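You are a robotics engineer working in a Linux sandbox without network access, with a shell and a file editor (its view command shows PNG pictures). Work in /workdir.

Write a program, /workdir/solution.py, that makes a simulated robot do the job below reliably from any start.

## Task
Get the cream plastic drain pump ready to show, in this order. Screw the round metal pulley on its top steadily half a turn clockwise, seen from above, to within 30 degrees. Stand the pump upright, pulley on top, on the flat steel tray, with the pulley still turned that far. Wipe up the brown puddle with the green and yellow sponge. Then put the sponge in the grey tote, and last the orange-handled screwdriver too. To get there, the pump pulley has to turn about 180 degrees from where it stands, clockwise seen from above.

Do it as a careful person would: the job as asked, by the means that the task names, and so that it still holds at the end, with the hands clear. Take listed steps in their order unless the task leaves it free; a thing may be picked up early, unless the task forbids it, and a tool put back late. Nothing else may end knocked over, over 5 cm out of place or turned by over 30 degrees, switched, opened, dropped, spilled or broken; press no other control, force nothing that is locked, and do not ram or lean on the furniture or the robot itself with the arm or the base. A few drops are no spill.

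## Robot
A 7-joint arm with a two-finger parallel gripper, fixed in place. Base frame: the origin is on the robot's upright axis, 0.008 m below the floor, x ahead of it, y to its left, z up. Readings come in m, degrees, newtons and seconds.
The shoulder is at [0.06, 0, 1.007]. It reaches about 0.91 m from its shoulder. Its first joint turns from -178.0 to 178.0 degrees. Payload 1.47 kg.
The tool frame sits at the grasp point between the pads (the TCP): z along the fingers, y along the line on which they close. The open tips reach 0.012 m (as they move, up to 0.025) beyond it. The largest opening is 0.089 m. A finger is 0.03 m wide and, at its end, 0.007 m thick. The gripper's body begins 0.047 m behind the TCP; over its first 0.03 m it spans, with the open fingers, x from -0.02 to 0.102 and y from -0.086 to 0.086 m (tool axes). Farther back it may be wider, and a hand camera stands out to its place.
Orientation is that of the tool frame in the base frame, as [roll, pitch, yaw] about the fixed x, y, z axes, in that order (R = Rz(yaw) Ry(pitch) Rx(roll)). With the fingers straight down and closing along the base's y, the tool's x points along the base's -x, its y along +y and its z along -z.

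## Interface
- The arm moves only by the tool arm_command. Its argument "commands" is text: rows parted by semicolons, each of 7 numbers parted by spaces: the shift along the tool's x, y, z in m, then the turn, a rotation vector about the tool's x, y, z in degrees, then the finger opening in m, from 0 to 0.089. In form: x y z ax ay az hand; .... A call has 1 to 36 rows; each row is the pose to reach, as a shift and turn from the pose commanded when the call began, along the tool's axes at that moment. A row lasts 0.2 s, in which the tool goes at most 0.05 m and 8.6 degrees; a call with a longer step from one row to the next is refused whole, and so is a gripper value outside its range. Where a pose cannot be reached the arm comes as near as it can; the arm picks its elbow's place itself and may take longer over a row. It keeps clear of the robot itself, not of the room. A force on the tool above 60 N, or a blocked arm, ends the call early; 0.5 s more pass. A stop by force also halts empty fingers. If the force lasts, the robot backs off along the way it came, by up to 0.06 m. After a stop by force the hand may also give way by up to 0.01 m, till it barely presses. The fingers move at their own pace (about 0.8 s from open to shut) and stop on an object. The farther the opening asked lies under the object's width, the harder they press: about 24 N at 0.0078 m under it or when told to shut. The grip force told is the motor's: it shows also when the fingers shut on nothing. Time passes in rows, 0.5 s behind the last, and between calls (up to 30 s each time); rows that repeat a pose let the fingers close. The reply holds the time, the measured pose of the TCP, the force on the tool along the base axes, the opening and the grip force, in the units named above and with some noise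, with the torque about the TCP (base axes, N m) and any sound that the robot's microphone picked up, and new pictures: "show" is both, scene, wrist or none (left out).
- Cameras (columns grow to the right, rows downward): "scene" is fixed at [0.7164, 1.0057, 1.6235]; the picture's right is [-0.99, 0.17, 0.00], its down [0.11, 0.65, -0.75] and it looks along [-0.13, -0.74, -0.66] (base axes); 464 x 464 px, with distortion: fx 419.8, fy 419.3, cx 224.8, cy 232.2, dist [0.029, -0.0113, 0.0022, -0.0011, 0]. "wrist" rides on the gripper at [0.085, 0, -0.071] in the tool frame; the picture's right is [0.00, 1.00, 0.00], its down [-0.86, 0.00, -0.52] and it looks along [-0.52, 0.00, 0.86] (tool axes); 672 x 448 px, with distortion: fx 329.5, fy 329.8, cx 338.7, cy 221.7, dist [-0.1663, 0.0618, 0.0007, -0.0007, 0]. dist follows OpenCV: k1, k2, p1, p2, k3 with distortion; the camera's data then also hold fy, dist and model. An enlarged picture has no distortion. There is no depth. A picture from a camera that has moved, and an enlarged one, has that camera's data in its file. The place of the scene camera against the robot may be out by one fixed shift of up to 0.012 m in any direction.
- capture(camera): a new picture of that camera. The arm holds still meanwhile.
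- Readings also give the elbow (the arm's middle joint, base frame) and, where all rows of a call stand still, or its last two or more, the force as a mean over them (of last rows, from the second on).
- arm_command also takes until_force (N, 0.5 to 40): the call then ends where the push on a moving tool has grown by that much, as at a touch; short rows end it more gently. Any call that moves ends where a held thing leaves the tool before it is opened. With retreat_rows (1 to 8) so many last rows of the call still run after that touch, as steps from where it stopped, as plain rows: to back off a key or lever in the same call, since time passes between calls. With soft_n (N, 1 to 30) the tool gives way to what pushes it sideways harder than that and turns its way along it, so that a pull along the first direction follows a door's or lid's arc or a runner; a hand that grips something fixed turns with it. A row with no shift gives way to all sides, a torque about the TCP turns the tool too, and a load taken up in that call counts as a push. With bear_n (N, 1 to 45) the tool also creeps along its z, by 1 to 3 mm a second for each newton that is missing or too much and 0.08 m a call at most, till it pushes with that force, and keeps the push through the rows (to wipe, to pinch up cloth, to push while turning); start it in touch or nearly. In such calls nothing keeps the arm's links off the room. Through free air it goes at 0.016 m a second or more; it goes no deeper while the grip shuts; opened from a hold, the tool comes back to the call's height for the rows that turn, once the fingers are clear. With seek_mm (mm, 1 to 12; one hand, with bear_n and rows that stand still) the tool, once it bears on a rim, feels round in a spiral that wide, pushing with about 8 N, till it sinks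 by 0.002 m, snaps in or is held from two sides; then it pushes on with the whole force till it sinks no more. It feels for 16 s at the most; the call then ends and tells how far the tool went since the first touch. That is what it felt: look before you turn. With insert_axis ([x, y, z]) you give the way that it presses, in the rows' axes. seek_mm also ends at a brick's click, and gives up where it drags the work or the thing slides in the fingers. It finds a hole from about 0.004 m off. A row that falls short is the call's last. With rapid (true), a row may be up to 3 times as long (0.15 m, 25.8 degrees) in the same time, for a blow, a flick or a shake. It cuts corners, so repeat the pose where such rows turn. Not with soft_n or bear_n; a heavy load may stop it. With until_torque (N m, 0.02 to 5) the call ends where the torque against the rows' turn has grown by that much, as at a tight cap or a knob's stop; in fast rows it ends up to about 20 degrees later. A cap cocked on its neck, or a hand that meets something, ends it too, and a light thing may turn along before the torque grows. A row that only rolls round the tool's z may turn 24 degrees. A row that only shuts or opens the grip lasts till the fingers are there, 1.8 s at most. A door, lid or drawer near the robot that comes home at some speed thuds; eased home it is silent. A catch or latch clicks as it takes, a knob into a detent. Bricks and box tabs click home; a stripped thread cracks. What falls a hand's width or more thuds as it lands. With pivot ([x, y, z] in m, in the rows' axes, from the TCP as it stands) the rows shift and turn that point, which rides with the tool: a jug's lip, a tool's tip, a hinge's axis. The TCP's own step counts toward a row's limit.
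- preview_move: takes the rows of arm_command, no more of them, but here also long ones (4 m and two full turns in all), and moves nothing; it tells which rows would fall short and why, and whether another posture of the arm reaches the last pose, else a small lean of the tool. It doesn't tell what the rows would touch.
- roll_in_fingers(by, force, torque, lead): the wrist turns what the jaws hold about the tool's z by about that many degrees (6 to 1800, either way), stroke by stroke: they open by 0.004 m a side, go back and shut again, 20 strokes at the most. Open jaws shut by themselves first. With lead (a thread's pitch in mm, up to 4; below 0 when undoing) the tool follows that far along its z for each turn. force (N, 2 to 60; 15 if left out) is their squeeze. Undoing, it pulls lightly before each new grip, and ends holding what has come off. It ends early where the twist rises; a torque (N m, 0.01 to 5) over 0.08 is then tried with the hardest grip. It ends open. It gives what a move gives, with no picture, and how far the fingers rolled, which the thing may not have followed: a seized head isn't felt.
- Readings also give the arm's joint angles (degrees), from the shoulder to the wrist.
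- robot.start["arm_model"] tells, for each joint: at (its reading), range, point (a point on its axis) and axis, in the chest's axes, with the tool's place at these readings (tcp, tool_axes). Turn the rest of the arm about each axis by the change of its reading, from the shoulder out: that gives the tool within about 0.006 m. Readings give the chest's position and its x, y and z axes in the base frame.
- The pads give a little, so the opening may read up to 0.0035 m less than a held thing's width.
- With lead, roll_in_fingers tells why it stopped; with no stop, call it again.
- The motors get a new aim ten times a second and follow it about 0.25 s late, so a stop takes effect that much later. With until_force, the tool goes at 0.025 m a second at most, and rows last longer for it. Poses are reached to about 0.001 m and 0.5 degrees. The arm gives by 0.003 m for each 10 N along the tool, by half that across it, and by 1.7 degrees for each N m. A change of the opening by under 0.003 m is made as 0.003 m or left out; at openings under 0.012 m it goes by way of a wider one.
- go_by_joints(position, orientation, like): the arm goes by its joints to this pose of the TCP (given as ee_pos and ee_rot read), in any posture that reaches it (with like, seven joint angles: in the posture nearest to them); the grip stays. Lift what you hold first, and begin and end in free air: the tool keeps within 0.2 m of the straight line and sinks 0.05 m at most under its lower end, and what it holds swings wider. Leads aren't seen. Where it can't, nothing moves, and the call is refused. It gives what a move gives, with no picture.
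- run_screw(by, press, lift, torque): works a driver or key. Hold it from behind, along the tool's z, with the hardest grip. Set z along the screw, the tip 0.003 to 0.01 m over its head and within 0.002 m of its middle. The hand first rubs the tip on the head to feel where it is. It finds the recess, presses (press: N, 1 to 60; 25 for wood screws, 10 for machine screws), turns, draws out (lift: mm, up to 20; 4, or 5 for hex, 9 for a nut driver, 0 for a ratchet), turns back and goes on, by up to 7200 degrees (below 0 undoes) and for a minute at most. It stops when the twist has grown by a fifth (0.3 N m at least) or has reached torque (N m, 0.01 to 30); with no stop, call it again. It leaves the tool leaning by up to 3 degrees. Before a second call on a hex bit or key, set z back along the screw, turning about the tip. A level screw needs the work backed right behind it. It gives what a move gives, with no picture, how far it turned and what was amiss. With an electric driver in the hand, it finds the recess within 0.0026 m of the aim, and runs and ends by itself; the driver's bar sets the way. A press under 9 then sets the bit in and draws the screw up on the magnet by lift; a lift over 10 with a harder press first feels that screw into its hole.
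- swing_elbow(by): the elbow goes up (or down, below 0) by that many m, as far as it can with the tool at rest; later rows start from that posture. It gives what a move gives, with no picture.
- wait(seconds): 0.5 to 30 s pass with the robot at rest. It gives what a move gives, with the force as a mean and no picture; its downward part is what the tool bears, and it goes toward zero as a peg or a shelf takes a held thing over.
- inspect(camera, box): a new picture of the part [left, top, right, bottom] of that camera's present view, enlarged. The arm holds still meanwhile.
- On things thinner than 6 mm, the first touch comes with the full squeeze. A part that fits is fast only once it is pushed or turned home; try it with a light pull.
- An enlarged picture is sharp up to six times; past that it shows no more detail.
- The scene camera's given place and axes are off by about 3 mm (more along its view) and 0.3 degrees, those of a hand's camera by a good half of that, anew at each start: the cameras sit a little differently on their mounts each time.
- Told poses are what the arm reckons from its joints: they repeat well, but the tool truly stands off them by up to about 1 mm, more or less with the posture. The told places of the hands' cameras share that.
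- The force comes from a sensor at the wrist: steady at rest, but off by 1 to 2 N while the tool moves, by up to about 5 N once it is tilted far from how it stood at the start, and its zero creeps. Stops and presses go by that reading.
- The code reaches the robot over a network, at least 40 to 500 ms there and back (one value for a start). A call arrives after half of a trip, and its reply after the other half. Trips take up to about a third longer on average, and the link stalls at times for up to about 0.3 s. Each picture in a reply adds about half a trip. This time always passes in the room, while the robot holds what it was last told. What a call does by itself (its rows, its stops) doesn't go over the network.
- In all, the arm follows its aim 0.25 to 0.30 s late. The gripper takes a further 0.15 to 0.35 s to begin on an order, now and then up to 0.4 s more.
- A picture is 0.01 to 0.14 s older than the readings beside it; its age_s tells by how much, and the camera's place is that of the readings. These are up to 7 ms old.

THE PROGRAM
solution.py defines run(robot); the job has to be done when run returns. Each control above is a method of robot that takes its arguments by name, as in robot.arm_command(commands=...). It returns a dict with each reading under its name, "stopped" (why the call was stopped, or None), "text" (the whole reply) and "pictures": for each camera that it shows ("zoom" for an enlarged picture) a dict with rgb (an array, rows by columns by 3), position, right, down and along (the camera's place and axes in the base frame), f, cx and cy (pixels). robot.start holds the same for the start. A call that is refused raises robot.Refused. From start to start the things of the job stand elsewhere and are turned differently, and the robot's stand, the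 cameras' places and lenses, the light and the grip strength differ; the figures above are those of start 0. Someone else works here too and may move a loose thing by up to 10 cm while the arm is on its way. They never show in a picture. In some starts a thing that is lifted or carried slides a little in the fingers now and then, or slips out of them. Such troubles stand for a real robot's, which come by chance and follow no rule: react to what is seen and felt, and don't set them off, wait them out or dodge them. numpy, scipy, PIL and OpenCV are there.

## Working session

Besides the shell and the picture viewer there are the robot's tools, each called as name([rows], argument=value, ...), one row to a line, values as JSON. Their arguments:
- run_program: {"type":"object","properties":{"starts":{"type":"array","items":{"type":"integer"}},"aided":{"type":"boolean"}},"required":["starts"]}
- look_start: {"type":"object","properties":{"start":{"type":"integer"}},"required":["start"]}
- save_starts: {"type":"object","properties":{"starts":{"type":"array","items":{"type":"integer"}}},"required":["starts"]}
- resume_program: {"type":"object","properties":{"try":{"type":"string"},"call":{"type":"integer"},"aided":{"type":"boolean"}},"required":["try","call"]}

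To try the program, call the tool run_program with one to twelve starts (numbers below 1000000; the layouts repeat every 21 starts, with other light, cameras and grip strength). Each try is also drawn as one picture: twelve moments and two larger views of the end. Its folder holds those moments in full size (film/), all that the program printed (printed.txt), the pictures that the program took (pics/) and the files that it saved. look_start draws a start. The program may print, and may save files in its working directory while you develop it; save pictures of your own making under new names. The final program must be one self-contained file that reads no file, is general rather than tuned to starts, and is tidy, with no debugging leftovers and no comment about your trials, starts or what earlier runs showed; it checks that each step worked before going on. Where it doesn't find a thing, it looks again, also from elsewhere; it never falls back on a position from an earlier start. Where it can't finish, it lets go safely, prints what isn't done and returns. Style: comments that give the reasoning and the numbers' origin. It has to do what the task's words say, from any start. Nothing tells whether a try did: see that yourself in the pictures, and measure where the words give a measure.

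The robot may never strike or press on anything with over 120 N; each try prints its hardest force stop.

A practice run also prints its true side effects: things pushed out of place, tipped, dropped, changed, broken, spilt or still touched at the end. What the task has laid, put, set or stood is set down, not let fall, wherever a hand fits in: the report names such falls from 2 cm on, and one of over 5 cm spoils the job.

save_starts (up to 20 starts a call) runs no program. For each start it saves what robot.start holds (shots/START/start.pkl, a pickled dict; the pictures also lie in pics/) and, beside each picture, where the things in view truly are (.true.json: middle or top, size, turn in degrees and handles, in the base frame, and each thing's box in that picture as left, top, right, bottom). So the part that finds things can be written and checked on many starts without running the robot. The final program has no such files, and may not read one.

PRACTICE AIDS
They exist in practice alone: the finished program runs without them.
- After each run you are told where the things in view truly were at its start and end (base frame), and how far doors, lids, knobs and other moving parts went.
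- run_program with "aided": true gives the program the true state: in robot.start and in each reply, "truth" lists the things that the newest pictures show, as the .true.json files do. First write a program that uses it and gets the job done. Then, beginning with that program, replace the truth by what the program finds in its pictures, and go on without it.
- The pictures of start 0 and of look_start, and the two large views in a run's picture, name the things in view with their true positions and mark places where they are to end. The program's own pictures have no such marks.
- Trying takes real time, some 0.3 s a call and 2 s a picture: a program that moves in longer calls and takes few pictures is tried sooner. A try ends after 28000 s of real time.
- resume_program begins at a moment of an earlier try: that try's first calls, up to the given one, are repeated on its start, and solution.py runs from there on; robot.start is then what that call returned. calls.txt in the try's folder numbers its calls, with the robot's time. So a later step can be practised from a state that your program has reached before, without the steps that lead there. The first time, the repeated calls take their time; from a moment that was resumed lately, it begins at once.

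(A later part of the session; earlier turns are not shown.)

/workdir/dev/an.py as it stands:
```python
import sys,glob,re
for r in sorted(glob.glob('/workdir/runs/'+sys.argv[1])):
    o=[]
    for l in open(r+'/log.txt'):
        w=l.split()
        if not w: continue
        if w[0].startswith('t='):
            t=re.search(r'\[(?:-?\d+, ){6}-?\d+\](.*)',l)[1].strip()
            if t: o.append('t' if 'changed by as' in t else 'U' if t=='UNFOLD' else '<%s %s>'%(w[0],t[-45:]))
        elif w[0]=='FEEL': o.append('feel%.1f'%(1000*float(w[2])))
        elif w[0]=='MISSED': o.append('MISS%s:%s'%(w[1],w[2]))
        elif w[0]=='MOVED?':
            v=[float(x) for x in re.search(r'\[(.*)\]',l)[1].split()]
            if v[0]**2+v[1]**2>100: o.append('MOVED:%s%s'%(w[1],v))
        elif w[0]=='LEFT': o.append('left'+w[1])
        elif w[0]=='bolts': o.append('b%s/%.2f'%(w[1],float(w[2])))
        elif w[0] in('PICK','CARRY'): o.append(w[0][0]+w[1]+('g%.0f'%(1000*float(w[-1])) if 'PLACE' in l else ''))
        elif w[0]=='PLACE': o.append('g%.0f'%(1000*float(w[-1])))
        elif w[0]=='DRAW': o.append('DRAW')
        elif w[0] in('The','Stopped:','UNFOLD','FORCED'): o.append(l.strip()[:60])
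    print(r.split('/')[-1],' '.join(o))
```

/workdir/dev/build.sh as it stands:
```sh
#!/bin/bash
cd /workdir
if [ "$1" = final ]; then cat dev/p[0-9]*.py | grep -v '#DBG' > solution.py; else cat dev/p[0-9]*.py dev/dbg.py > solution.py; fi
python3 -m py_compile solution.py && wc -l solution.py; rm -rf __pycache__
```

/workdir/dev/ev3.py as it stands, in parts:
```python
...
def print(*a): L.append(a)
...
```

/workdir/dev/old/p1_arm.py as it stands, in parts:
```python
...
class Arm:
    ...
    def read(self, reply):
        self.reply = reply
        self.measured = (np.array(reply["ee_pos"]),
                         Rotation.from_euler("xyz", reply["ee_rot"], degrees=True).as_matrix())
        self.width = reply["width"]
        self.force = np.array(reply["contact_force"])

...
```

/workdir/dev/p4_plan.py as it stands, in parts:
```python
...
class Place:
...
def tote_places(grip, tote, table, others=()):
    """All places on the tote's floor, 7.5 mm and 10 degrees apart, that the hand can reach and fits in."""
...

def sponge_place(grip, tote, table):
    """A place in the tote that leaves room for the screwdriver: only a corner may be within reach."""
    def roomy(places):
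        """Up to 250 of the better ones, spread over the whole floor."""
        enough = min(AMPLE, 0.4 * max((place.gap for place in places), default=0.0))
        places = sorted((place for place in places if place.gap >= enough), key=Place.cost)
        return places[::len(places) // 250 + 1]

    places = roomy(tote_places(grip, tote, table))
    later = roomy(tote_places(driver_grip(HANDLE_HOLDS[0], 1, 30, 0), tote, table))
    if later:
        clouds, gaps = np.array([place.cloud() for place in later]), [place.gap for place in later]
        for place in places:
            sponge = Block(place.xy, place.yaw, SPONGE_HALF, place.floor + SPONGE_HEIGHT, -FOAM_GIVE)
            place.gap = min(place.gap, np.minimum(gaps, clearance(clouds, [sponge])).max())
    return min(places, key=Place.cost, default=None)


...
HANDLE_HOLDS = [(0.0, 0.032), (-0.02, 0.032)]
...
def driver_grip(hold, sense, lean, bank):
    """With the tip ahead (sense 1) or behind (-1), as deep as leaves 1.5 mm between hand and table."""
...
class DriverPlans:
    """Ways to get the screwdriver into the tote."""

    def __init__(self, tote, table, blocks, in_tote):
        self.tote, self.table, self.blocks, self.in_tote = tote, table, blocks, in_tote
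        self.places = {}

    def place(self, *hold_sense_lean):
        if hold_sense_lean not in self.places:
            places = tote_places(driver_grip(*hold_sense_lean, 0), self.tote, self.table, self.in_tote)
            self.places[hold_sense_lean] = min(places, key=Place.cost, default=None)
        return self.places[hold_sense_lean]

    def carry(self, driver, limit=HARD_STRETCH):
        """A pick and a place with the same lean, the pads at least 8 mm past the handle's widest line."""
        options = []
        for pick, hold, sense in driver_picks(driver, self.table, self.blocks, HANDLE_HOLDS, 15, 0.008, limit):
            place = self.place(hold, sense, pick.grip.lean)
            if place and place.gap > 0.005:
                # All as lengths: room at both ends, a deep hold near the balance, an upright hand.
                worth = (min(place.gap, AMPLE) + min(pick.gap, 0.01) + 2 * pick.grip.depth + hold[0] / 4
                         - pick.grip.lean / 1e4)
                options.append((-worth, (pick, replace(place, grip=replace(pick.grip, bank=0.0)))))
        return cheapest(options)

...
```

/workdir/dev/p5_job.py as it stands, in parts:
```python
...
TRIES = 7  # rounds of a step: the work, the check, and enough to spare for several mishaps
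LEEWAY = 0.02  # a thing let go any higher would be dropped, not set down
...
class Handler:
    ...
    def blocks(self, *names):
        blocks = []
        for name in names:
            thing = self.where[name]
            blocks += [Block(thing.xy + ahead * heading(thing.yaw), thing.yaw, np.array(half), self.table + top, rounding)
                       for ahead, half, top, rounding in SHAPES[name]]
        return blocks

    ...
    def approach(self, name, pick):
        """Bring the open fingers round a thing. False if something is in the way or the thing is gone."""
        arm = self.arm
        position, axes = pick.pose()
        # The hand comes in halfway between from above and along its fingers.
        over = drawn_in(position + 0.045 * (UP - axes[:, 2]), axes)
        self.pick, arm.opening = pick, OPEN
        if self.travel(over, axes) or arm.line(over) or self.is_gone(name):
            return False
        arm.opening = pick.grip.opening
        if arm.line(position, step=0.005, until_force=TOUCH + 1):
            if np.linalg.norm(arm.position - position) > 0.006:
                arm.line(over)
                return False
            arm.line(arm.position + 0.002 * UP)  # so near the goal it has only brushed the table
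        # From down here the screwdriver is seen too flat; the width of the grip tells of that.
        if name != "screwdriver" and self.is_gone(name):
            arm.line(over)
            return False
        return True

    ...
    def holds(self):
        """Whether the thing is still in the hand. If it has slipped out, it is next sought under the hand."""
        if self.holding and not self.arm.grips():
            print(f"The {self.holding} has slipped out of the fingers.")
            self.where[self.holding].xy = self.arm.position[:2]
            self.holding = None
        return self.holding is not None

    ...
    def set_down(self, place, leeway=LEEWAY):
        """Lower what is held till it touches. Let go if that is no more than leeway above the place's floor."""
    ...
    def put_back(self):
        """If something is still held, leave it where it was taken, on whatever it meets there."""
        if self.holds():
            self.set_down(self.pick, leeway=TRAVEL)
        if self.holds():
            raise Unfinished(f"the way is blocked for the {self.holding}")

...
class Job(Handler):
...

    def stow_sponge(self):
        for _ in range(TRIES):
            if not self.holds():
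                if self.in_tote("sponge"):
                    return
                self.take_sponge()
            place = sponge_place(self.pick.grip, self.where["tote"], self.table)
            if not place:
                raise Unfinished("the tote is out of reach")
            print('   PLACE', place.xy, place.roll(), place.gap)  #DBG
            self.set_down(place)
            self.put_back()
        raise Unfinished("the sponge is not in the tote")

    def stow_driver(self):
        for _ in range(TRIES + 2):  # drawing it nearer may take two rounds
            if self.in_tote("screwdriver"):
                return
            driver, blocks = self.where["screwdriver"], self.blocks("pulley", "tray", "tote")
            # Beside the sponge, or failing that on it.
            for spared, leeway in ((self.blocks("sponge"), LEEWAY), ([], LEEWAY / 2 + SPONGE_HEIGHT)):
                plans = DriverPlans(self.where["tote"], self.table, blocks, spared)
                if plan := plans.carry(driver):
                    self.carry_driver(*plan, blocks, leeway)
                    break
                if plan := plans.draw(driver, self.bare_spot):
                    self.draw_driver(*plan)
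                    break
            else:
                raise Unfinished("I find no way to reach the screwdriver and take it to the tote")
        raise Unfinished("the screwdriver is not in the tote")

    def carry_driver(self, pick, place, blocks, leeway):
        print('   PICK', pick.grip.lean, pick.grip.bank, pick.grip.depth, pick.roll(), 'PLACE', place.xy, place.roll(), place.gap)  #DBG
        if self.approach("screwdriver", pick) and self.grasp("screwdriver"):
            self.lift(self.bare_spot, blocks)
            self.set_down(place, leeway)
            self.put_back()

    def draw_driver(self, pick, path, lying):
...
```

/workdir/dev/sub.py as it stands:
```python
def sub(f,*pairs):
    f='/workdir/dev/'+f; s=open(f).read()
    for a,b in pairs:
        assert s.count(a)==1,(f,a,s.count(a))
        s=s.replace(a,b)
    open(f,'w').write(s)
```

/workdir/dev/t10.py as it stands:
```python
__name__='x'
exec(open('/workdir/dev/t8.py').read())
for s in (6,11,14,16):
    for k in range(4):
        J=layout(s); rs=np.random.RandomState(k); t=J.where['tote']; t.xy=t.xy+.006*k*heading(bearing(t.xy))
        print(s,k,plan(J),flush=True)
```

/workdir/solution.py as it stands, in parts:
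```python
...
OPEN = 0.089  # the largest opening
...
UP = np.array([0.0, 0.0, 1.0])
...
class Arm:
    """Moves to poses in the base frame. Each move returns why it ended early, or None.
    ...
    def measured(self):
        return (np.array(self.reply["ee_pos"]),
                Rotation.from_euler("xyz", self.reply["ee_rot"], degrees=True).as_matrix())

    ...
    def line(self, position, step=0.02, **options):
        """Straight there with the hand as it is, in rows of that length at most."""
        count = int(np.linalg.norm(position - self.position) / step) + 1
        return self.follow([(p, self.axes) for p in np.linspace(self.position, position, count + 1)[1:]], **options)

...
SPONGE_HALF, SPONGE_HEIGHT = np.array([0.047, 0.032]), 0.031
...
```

View /workdir/runs/013_start14/film.png

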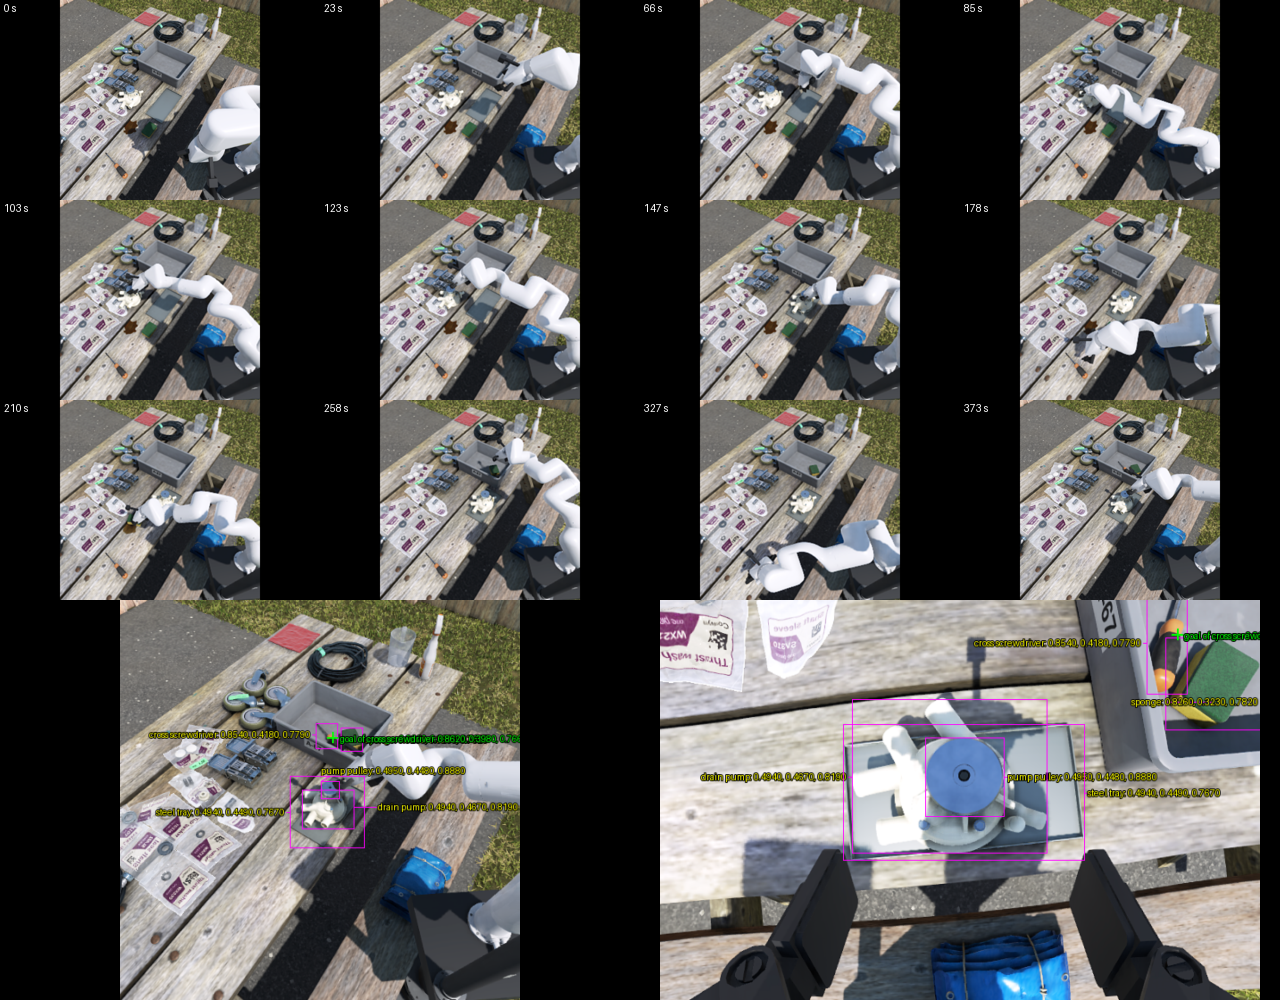

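```bash
cd /workdir && grep -A12 "t=326.8" runs/013_start14/log.txt | sed -E 's/ F .* w / /; s/ +/ /g' | cut -c1-150; cat > dev/jr.py <<'EOF'
import glob,re,sys,numpy as np
for r in sorted(glob.glob('/workdir/runs/'+sys.argv[1])):
    Q=np.array([eval(m) for m in re.findall(r'\[(?:-?\d+, ){6}-?\d+\]',open(r+'/log.txt').read())])
    if np.abs(Q[:,0]).max()>95: print(r[-11:],Q[Q[:,0].argmin()],Q[Q[:,0].argmax()])
EOF
python3 dev/jr.py '01[0123]_*'; grep -n "28[0-9]\.\|29[0-9]\." runs/013_start14/calls.txt
```

```text
 t=326.8 [0.0289 0.7224 0.9644] err [0.6 0.5 2.4] 0.4 0.0887 0.1 [110, 40, -16, 72, -25, 53, 71] 
 t=328.4 [0.0288 0.7228 0.8763] err [0.5 0.9 2.2] 0.3 0.0887 0.0 [108, 45, -13, 77, -30, 45, 79] 
 MOVED? screwdriver [-3. 3.] 0.91
 t=332.9 [0.0488 0.7396 0.7942] err [0.9 1. 2. ] 0.4 0.058 0.1 [106, 56, -14, 72, -31, 38, 81] 
 t=334.9 [0.0486 0.7394 0.7939] err [0.7 0.8 1.7] 0.4 0.0331 27.4 [106, 56, -14, 72, -31, 38, 81] 
 LIFT [ 0.155 -0.069 0.17 ] 0.326 0.219
 t=338.2 [0.203 0.671 0.9639] err [-0.2 1. 1.9] 0.4 0.0331 27.9 [94, 27, -13, 93, -29, 38, 62] 
 t=344.8 [0.8033 0.3766 0.9657] err [0.5 1. 3.7] 0.2 0.0331 28.1 [26, 59, 1, 42, -1, 44, 1] 
 t=352.1 [0.8115 0.3822 0.8167] err [0.6 2.6 0.1] 0.2 0.0331 27.9 [27, 72, 1, 42, -2, 31, 1] stopped in row 33: the force on the tool changed by as mu
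 t=353.7 [0.812 0.3809 0.816 ] err [ 1.1 1.3 -0.6] 0.3 0.0583 0.1 [27, 72, 1, 42, -2, 30, 1] 
 t=355.3 [0.7987 0.3744 0.8613] err [ 0.7 1.2 -0.8] 0.2 0.0583 0.1 [26, 62, 1, 55, -2, 29, 1] 
 t=357.7 [0.7988 0.3744 0.9609] err [ 0.8 1.2 -1.1] 0.2 0.0583 0.0 [26, 56, 1, 47, -2, 41, 1] 
 t=360.6 [0.7531 0.2804 1.209 ] err [ 1.5 1.1 -3. ] 0.1 0.0887 0.1 [22, 30, 1, 55, -1, 53, 0] 
010_start14 [ -9 -51 -41 110 -59  76  38] [112  38 -13  79 -42  49  86]
/011_start1 [-25 -42 -38 111 -46  66  31] [ 166  -38 -134   90  -39   36   19]
/011_start2 [-38 -36 -34 112 -35  60  24] [ 114   20 -115  133   40   24  -29]
/011_start4 [-31 -39 -36 112 -41  62  28] [104  34 -42  98   3  21  -1]
/011_start7 [-27 -41 -38 111 -44  64  30] [115  35 -50 103  12  19  -6]
/011_start8 [-15 -47 -41 110 -53  72  35] [107  36 -52 101  17  21 -10]
/012_start1 [-43  14  17  76  -5  56   2] [ 102  -23 -115   75  -30   60   15]
012_start17 [-10 -50 -41 110 -58  76  38] [119  12 -45 123  26  15 -19]
/013_start1 [-28 -14  -1 120   0  43   0] [ 102  -23 -115   75  -29   60   15]
013_start14 [ -9 -51 -41 110 -59  77  38] [118  23 -26 101  21  24 -14]
143:143 288.9 s arm_command
144:144 290.0 s arm_command
145:145 292.0 s arm_command
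146:146 298.2 s arm_command
147:147 298.4 s capture
148:148 299.7 s arm_command
149:149 299.8 s capture
```

```bash
cd /workdir && python3 - <<'EOF'
exec(open('dev/sub.py').read())
sub('p4_plan.py',
('''def sponge_place(grip, tote, table):
    """A place in the tote that leaves room for the screwdriver: only a corner may be within reach."""''','''def sponge_place(grip, tote, table, share):
    """A place in the tote. If shared, it leaves room for the screwdriver: only a corner may be in reach."""'''),
('''    later = roomy(tote_places(driver_grip(HANDLE_HOLDS[0], 1, 30, 0), tote, table))
    if later:''','''    # A lean of 35 degrees reaches farthest into the tote; with more, the wrist comes down on the rim.
    later = roomy(tote_places(driver_grip(HANDLE_HOLDS[0], 1, 35, 0), tote, table))
    if share and later:'''),
('''    """Ways to get the screwdriver into the tote."""

    def __init__(self, tote, table, blocks, in_tote):
        self.tote, self.table, self.blocks, self.in_tote = tote, table, blocks, in_tote
''','''    """Ways to get the screwdriver into the tote, with at least that gap to its walls and its contents."""

    def __init__(self, tote, table, blocks, contents, gap):
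        self.tote, self.table, self.blocks, self.contents, self.gap = tote, table, blocks, contents, gap
'''),
('self.table, self.in_tote)','self.table, self.contents)'),
('place.gap > 0.005:','place.gap > self.gap:'))
sub('p5_job.py',
('''        arm.opening = pick.grip.opening
        if arm.line(position, step=0.005''','''        # Counting on from the measured place cancels the arm's sag and what earlier stops have left.
        arm.position, arm.opening = arm.measured()[0], pick.grip.opening
        if arm.line(position, step=0.005'''),
('''    def stow_sponge(self):
        for _ in range(TRIES):''','''    def stow_sponge(self):
        snagged = False
        for _ in range(TRIES):'''),
('self.where["tote"], self.table)\n            if not place','self.where["tote"], self.table, share=not snagged)\n            if not place'),
('''            self.set_down(place)
            self.put_back()
''','''            self.set_down(place)
            snagged |= self.holds()
            self.put_back()
'''),
('''        for _ in range(TRIES + 2):  # drawing it nearer may take two rounds
''','''        gap = 0.007  # just over the cameras' error; twice as much once the way down has been blocked
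        for _ in range(TRIES + 2):  # drawing it nearer may take two rounds
'''),
('''            # Beside the sponge, or failing that on it.
            for spared, leeway in ((self.blocks("sponge"), LEEWAY), ([], LEEWAY / 2 + SPONGE_HEIGHT)):
                plans = DriverPlans(self.where["tote"], self.table, blocks, spared)
                if plan := plans.carry(driver):
                    self.carry_driver(*plan, blocks, leeway)
                    break
''','''            # Beside the sponge; failing that on it; failing that wherever the hand just fits.
            for contents, least in ((self.blocks("sponge"), gap), ([], gap), ([], 0.0)):
                plans = DriverPlans(self.where["tote"], self.table, blocks, contents, least)
                if plan := plans.carry(driver):
                    self.carry_driver(*plan, blocks, LEEWAY if contents else LEEWAY / 2 + SPONGE_HEIGHT)
                    break
'''),
('''take it to the tote")
        raise''','''take it to the tote")
            if self.holds():
                gap = 0.014
                self.put_back()
        raise'''),
('''            self.set_down(place, leeway)
            self.put_back()
''','''            self.set_down(place, leeway)
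'''))
EOF
cat > dev/force.py <<'EOF'


# ---- development: forced mishaps, to try the recovery paths
_rs=np.random.RandomState()
_left=dict(pulley=1,sponge=2,screwdriver=1)
_init=Job.__init__
def _i(self,robot):
    _init(self,robot); self.arm.job=self
Job.__init__=_i
_follow=Arm.follow
def _f(self,poses,**o):
    n=self.job.holding; tags=[f.name for f in traceback.extract_stack()]
    far=np.linalg.norm((poses[-1][0]-self.position)[:2])
    k=None
    if n=='pulley' and _left[n] and 'carry_pump' in tags and far>.1: k=len(poses)-_rs.randint(1,8)
    if n=='sponge' and _left[n]==2 and 'wipe' in tags and 'arc' in tags: k=_rs.randint(1,len(poses)+1)
    if n=='sponge' and _left[n]==1 and 'stow_sponge' in tags and 'arc' in tags: k=_rs.randint(1,len(poses)*2//3)
    if n=='screwdriver' and _left[n] and 'set_down' in tags and 'arc' in tags: k=_rs.randint(1,len(poses)//2)
    if k is None: return _follow(self,poses,**o)
    _left[n]-=1; _follow(self,poses[:k],**o); w=self.opening
    print('FORCED',n,k,len(poses))
    for self.opening in (OPEN,w): _follow(self,[(self.position+(.04*UP if n=='pulley' and self.opening==w else 0),self.axes)]) if not(n=='pulley' and self.opening==w) else None
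    if n=='pulley': _follow(self,[(self.position+.01*UP,self.axes)])
    return 'forced'
Arm.follow=_f
EOF
dev/build.sh; cat dev/force.py >> solution.py; sed -i 's/sponge_place(pk.grip,W\[.tote.\],J.table)/sponge_place(pk.grip,W["tote"],J.table,True)/; s/J.blocks(.sponge.)); c=/J.blocks("sponge"),.007); c=/' dev/t8.py; python3 dev/t10.py | grep " [01] sp"
```

```text
1448 solution.py
6 0 sp L30 b0 r68 g11 wipe 7 -> L30 b0 r16 g11 | DRAW L5 b20 r78 g211 w7 d9 0mm -30deg | sd L30 b-10 r67 g168 -> L30 b0 r8 g11 4s
6 1 sp L30 b0 r68 g11 wipe 7 -> L30 b0 r6 g11 | DRAW L5 b20 r78 g211 w7 d9 0mm -30deg | sd L35 b-10 r67 g152 -> L35 b0 r18 g11 3s
11 0 sp L30 b0 r22 g23 wipe 7 -> L30 b0 r16 g11 | sd L30 b0 r25 g253 -> L30 b0 r9 g11 3s
11 1 sp L30 b0 r22 g23 wipe 7 -> L30 b0 r17 g6 DRAW NONE r=0.664
14 0 sp L30 b0 r107 g76 wipe 7 -> L30 b0 r27 g3 DRAW NONE r=0.744
14 1 sp L30 b0 r107 g76 wipe 7 -> L30 b0 r28 g-6 DRAW NONE r=0.744
16 0 sp L30 b0 r26 g27 wipe 7 -> L30 b0 r5 g11 | sd L35 b0 r2 g101 -> L35 b0 r29 g11 4s
16 1 sp L30 b0 r26 g27 wipe 7 -> L30 b0 r15 g7 | DRAW L10 b-5 r2 g191 w32 d13 44mm 90deg | sd L40 b5 r86 g188 -> L40 b0 r39 g10 11s
```

run_program(starts=[0,2,5,10], aided=true)

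```text
start 0: the program ran to its end; ended at 611 s after 313 calls; force stops 0; side effects: none; picture: runs/014_start0/film.png
truly, at the start (base frame, m): pump pulley middle [0.834, 0.139, 0.892], turned to 0.0 degrees (shut 0.0, open 360.0); drain pump middle [0.845, 0.154, 0.823], turned 93.0 degrees; steel tray inside top [0.618, 0.031, 0.77], turned -177.0 degrees; sponge middle [0.545, 0.387, 0.784]; sale box top [0.758, -0.312, 0.772], turned -172.0 degrees; cross screwdriver middle [0.627, 0.547, 0.783], turned 70.0 degrees
truly, at the end (base frame, m): pump pulley middle [0.62, 0.027, 0.894], turned to -200.5 degrees (shut 0.0, open 360.0); drain pump middle [0.628, 0.044, 0.825], turned 106.0 degrees; sponge middle [0.837, -0.302, 0.788]; sale box top [0.758, -0.312, 0.772], turned -172.0 degrees; cross screwdriver middle [0.712, -0.331, 0.779], turned -38.0 degrees; steel tray middle [0.62, 0.029, 0.773], turned -177.0 degrees; sale box middle [0.758, -0.312, 0.828], turned -172.0 degrees
truly, parts that move: pump pulley turns from 0 (shut) to 360 (open) degrees: 0 at the start, -200.5 to 0 on the way, -200.5 at the end; fifty cent push bar slides from 0 (shut) to 58 (open) mm: -0 at the start, -0 to -0 on the way, -0 at the end; seventy-five cent push bar slides from 0 (shut) to 58 (open) mm: -0 at the start, -0 to -0 on the way, -0 at the end; caster stem turns from 0 (shut) to 360 (open) degrees: -0 at the start, -0 to -0 on the way, -0 at the end; caster stem turns from 0 (shut) to 360 (open) degrees: 0 at the start, 0 to 0 on the way, 0 at the end; caster stem turns from 0 (shut) to 360 (open) degrees: -0 at the start, -0 to -0 on the way, -0 at the end; caster wheel turns from 0 (shut) to 360 (open) degrees: -0 at the start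, -0 to -0 on the way, -0 at the end; caster wheel turns from 0 (shut) to 360 (open) degrees: 0 at the start, 0 to 0 on the way, 0 at the end
FORCED pulley 12 17
The pulley has slipped out of the fingers.
FORCED sponge 6 6
The sponge has slipped out of the fingers.
FORCED sponge 4 24
The sponge has slipped out of the fingers.
The screwdriver has slipped out of the fingers.
FORCED screwdriver 5 24
The screwdriver has slipped out of the fingers.

start 2: the program ran to its end; ended at 516 s after 273 calls; force stops 0; side effects: sponge tipped; picture: runs/014_start2/film.png
truly, at the start (base frame, m): pump pulley middle [0.89, 0.069, 0.876], turned to 0.0 degrees (shut 0.0, open 360.0); drain pump middle [0.903, 0.081, 0.806], turned 83.0 degrees; steel tray inside top [0.647, -0.072, 0.753], turned 10.0 degrees; sponge middle [0.656, 0.232, 0.768]; sale box top [0.7, -0.496, 0.755], turned 86.0 degrees; cross screwdriver middle [0.666, 0.401, 0.767], turned 91.0 degrees
truly, at the end (base frame, m): pump pulley middle [0.648, -0.075, 0.878], turned to -175.7 degrees (shut 0.0, open 360.0); drain pump middle [0.655, -0.058, 0.808], turned 107.0 degrees; sponge middle [0.707, -0.4, 0.771]; sale box top [0.7, -0.496, 0.755], turned 86.0 degrees; cross screwdriver middle [0.722, -0.562, 0.763], turned -47.0 degrees; steel tray middle [0.647, -0.072, 0.757], turned 10.0 degrees
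truly, parts that move: pump pulley turns from 0 (shut) to 360 (open) degrees: 0 at the start, -177.3 to 0 on the way, -175.7 at the end; fifty cent push bar slides from 0 (shut) to 58 (open) mm: -0 at the start, -0 to -0 on the way, -0 at the end; caster stem turns from 0 (shut) to 360 (open) degrees: -0 at the start, -0 to -0 on the way, 0 at the end; seventy-five cent push bar slides from 0 (shut) to 58 (open) mm: -0 at the start, -0 to -0 on the way, -0 at the end; caster stem turns from 0 (shut) to 360 (open) degrees: 0 at the start, 0 to 0 on the way, 0 at the end; caster stem turns from 0 (shut) to 360 (open) degrees: -0 at the start, -0 to -0 on the way, -0 at the end; caster wheel turns from 0 (shut) to 360 (open) degrees: -0 at the start, -0 to -0 on the way, -0 at the end
FORCED pulley 13 19
The pulley has slipped out of the fingers.
FORCED sponge 4 12
The sponge has slipped out of the fingers.
FORCED sponge 1 26
The sponge has slipped out of the fingers.
FORCED screwdriver 2 29
The screwdriver has slipped out of the fingers.

start 5: the program ran to its end; ended at 605 s after 275 calls; force stops 0; side effects: none; picture: runs/014_start5/film.png
truly, at the start (base frame, m): pump pulley middle [0.877, -0.011, 0.891], turned to 0.0 degrees (shut 0.0, open 360.0); drain pump middle [0.891, 0.002, 0.821], turned 86.0 degrees; steel tray inside top [0.698, -0.069, 0.768], turned 171.0 degrees; sponge middle [0.611, 0.158, 0.782]; sale box top [0.69, -0.455, 0.77], turned 153.0 degrees; cross screwdriver middle [0.632, 0.352, 0.781], turned -118.0 degrees
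truly, at the end (base frame, m): pump pulley middle [0.698, -0.07, 0.893], turned to -191.8 degrees (shut 0.0, open 360.0); drain pump middle [0.713, -0.058, 0.823], turned 77.0 degrees; sponge middle [0.741, -0.419, 0.786]; sale box top [0.69, -0.455, 0.77], turned 153.0 degrees; cross screwdriver middle [0.645, -0.476, 0.785], turned -58.0 degrees; steel tray middle [0.698, -0.069, 0.772], turned 171.0 degrees; shaft sleeve bag middle [0.934, 0.092, 0.778], turned 86.0 degrees; sale box middle [0.69, -0.455, 0.826], turned 153.0 degrees
truly, parts that move: pump pulley turns from 0 (shut) to 360 (open) degrees: 0 at the start, -207 to 0.2 on the way, -191.8 at the end; seventy-five cent push bar slides from 0 (shut) to 58 (open) mm: -0 at the start, -0 to -0 on the way, -0 at the end; fifty cent push bar slides from 0 (shut) to 58 (open) mm: -0 at the start, -0 to -0 on the way, -0 at the end; caster stem turns from 0 (shut) to 360 (open) degrees: -0 at the start, -0 to -0 on the way, -0 at the end; caster wheel turns from 0 (shut) to 360 (open) degrees: 0 at the start, 0 to 0 on the way, 0 at the end; caster stem turns from 0 (shut) to 360 (open) degrees: -0 at the start, -0 to -0 on the way, -0 at the end; caster stem turns from 0 (shut) to 360 (open) degrees: 0 at the start, 0 to 0 on the way, 0 at the end
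FORCED pulley 6 13
The pulley has slipped out of the fingers.
FORCED sponge 9 13
The sponge has slipped out of the fingers.
FORCED sponge 13 23
The sponge has slipped out of the fingers.
FORCED screwdriver 6 25
The screwdriver has slipped out of the fingers.

start 10: the program ran to its end; ended at 522 s after 294 calls; force stops 0; side effects: none; picture: runs/014_start10/film.png
truly, at the start (base frame, m): pump pulley middle [0.857, 0.05, 0.878], turned to 0.0 degrees (shut 0.0, open 360.0); drain pump middle [0.869, 0.064, 0.808], turned 88.0 degrees; steel tray inside top [0.632, -0.039, 0.755], turned 178.0 degrees; sponge middle [0.573, 0.198, 0.77]; sale box top [0.713, -0.442, 0.757], turned -93.0 degrees; cross screwdriver middle [0.65, 0.469, 0.769], turned 130.0 degrees
truly, at the end (base frame, m): pump pulley middle [0.633, -0.032, 0.88], turned to -159.3 degrees (shut 0.0, open 360.0); drain pump middle [0.644, -0.017, 0.81], turned 95.0 degrees; sponge middle [0.685, -0.356, 0.774]; sale box top [0.713, -0.442, 0.757], turned -93.0 degrees; cross screwdriver middle [0.67, -0.471, 0.765], turned 126.0 degrees; steel tray middle [0.633, -0.033, 0.759], turned 179.0 degrees
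truly, parts that move: pump pulley turns from 0 (shut) to 360 (open) degrees: 0 at the start, -172.3 to 0.1 on the way, -159.3 at the end; fifty cent push bar slides from 0 (shut) to 58 (open) mm: -0 at the start, -0 to -0 on the way, -0 at the end; seventy-five cent push bar slides from 0 (shut) to 58 (open) mm: -0 at the start, -0 to -0 on the way, -0 at the end; caster stem turns from 0 (shut) to 360 (open) degrees: -0 at the start, -0 to -0 on the way, -0 at the end; caster stem turns from 0 (shut) to 360 (open) degrees: 0 at the start, 0 to 0 on the way, 0 at the end
FORCED pulley 13 17
The pulley has slipped out of the fingers.
FORCED sponge 3 14
The sponge has slipped out of the fingers.
FORCED sponge 8 29
The sponge has slipped out of the fingers.
The screwdriver has slipped out of the fingers.
FORCED screwdriver 9 29
The screwdriver has slipped out of the fingers.
```

```bash
cd /workdir && ls dev && cat dev/build.sh && wc -l dev/p*.py && python3 dev/an.py '014_*' | head -150
```

```text
an.py
base0.py
build.sh
d.py
dbg.py
ev.py
ev2.py
ev3.py
force.py
fp.py
jr.py
lg.sh
mont.py
old
p1_arm.py
p2_cam.py
p3_find.py
p4_plan.py
p5_job.py
runs.py
sh.py
sub.py
t1.py
t10.py
t11.py
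t2.py
t3.py
t4.py
t5.py
t6.py
t7.py
t8.py
t9.py
truth.py
#!/bin/bash
cd /workdir
if [ "$1" = final ]; then cat dev/p[0-9]*.py | grep -v '#DBG' > solution.py; else cat dev/p[0-9]*.py dev/dbg.py > solution.py; fi
python3 -m py_compile solution.py && wc -l solution.py; rm -rf __pycache__
  216 dev/p1_arm.py
  155 dev/p2_cam.py
  223 dev/p3_find.py
  324 dev/p4_plan.py
  502 dev/p5_job.py
 1420 total
014_start0 U t feel-0.3 b-6/0.88 C25 FORCED pulley 12 17 The pulley has slipped out of the fingers. MISS#21:tray C25 t C25 t t feel-0.9 P30 FORCED sponge 6 6 The sponge has slipped out of the fingers. P30 t left0 g24 FORCED sponge 4 24 The sponge has slipped out of the fingers. P30 g25 t P10g45 <t=476.6 ng left the tool; the commanded pose is now t> The screwdriver has slipped out of the fingers. P5g48 FORCED screwdriver 5 24 The screwdriver has slipped out of the fingers. MISS#77:screwdriver P0g52 t
014_start10 U t feel-2.5 b-8/0.97 C25 FORCED pulley 13 17 The pulley has slipped out of the fingers. MISS#21:tray MISS#22:pulley C25 t C25 t t feel-0.8 P30 FORCED sponge 3 14 The sponge has slipped out of the fingers. P30 t left0 g29 FORCED sponge 8 29 The sponge has slipped out of the fingers. P5 g30 t P25g30 <t=407.0 ng left the tool; the commanded pose is now t> The screwdriver has slipped out of the fingers. P20g30 FORCED screwdriver 9 29 The screwdriver has slipped out of the fingers. P25g30 t
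014_start2 U t feel3.5 b-5/0.94 C35 FORCED pulley 13 19 The pulley has slipped out of the fingers. C35 t C30 t t feel-1.0 P30 FORCED sponge 4 12 The sponge has slipped out of the fingers. P30 t left0 g24 FORCED sponge 1 26 The sponge has slipped out of the fingers. P30 g28 t P25g30 FORCED screwdriver 2 29 The screwdriver has slipped out of the fingers. MISS#71:screwdriver P25g30 t
014_start5 U t feel-2.3 b-9/0.98 C30 FORCED pulley 6 13 The pulley has slipped out of the fingers. C30 t C30 t t feel-0.9 P30 FORCED sponge 9 13 The sponge has slipped out of the fingers. P30 t left0 g26 FORCED sponge 13 23 The sponge has slipped out of the fingers. P30 g25 t P15g32 FORCED screwdriver 6 25 The screwdriver has slipped out of the fingers. MISS#69:screwdriver U P0g45 t
```

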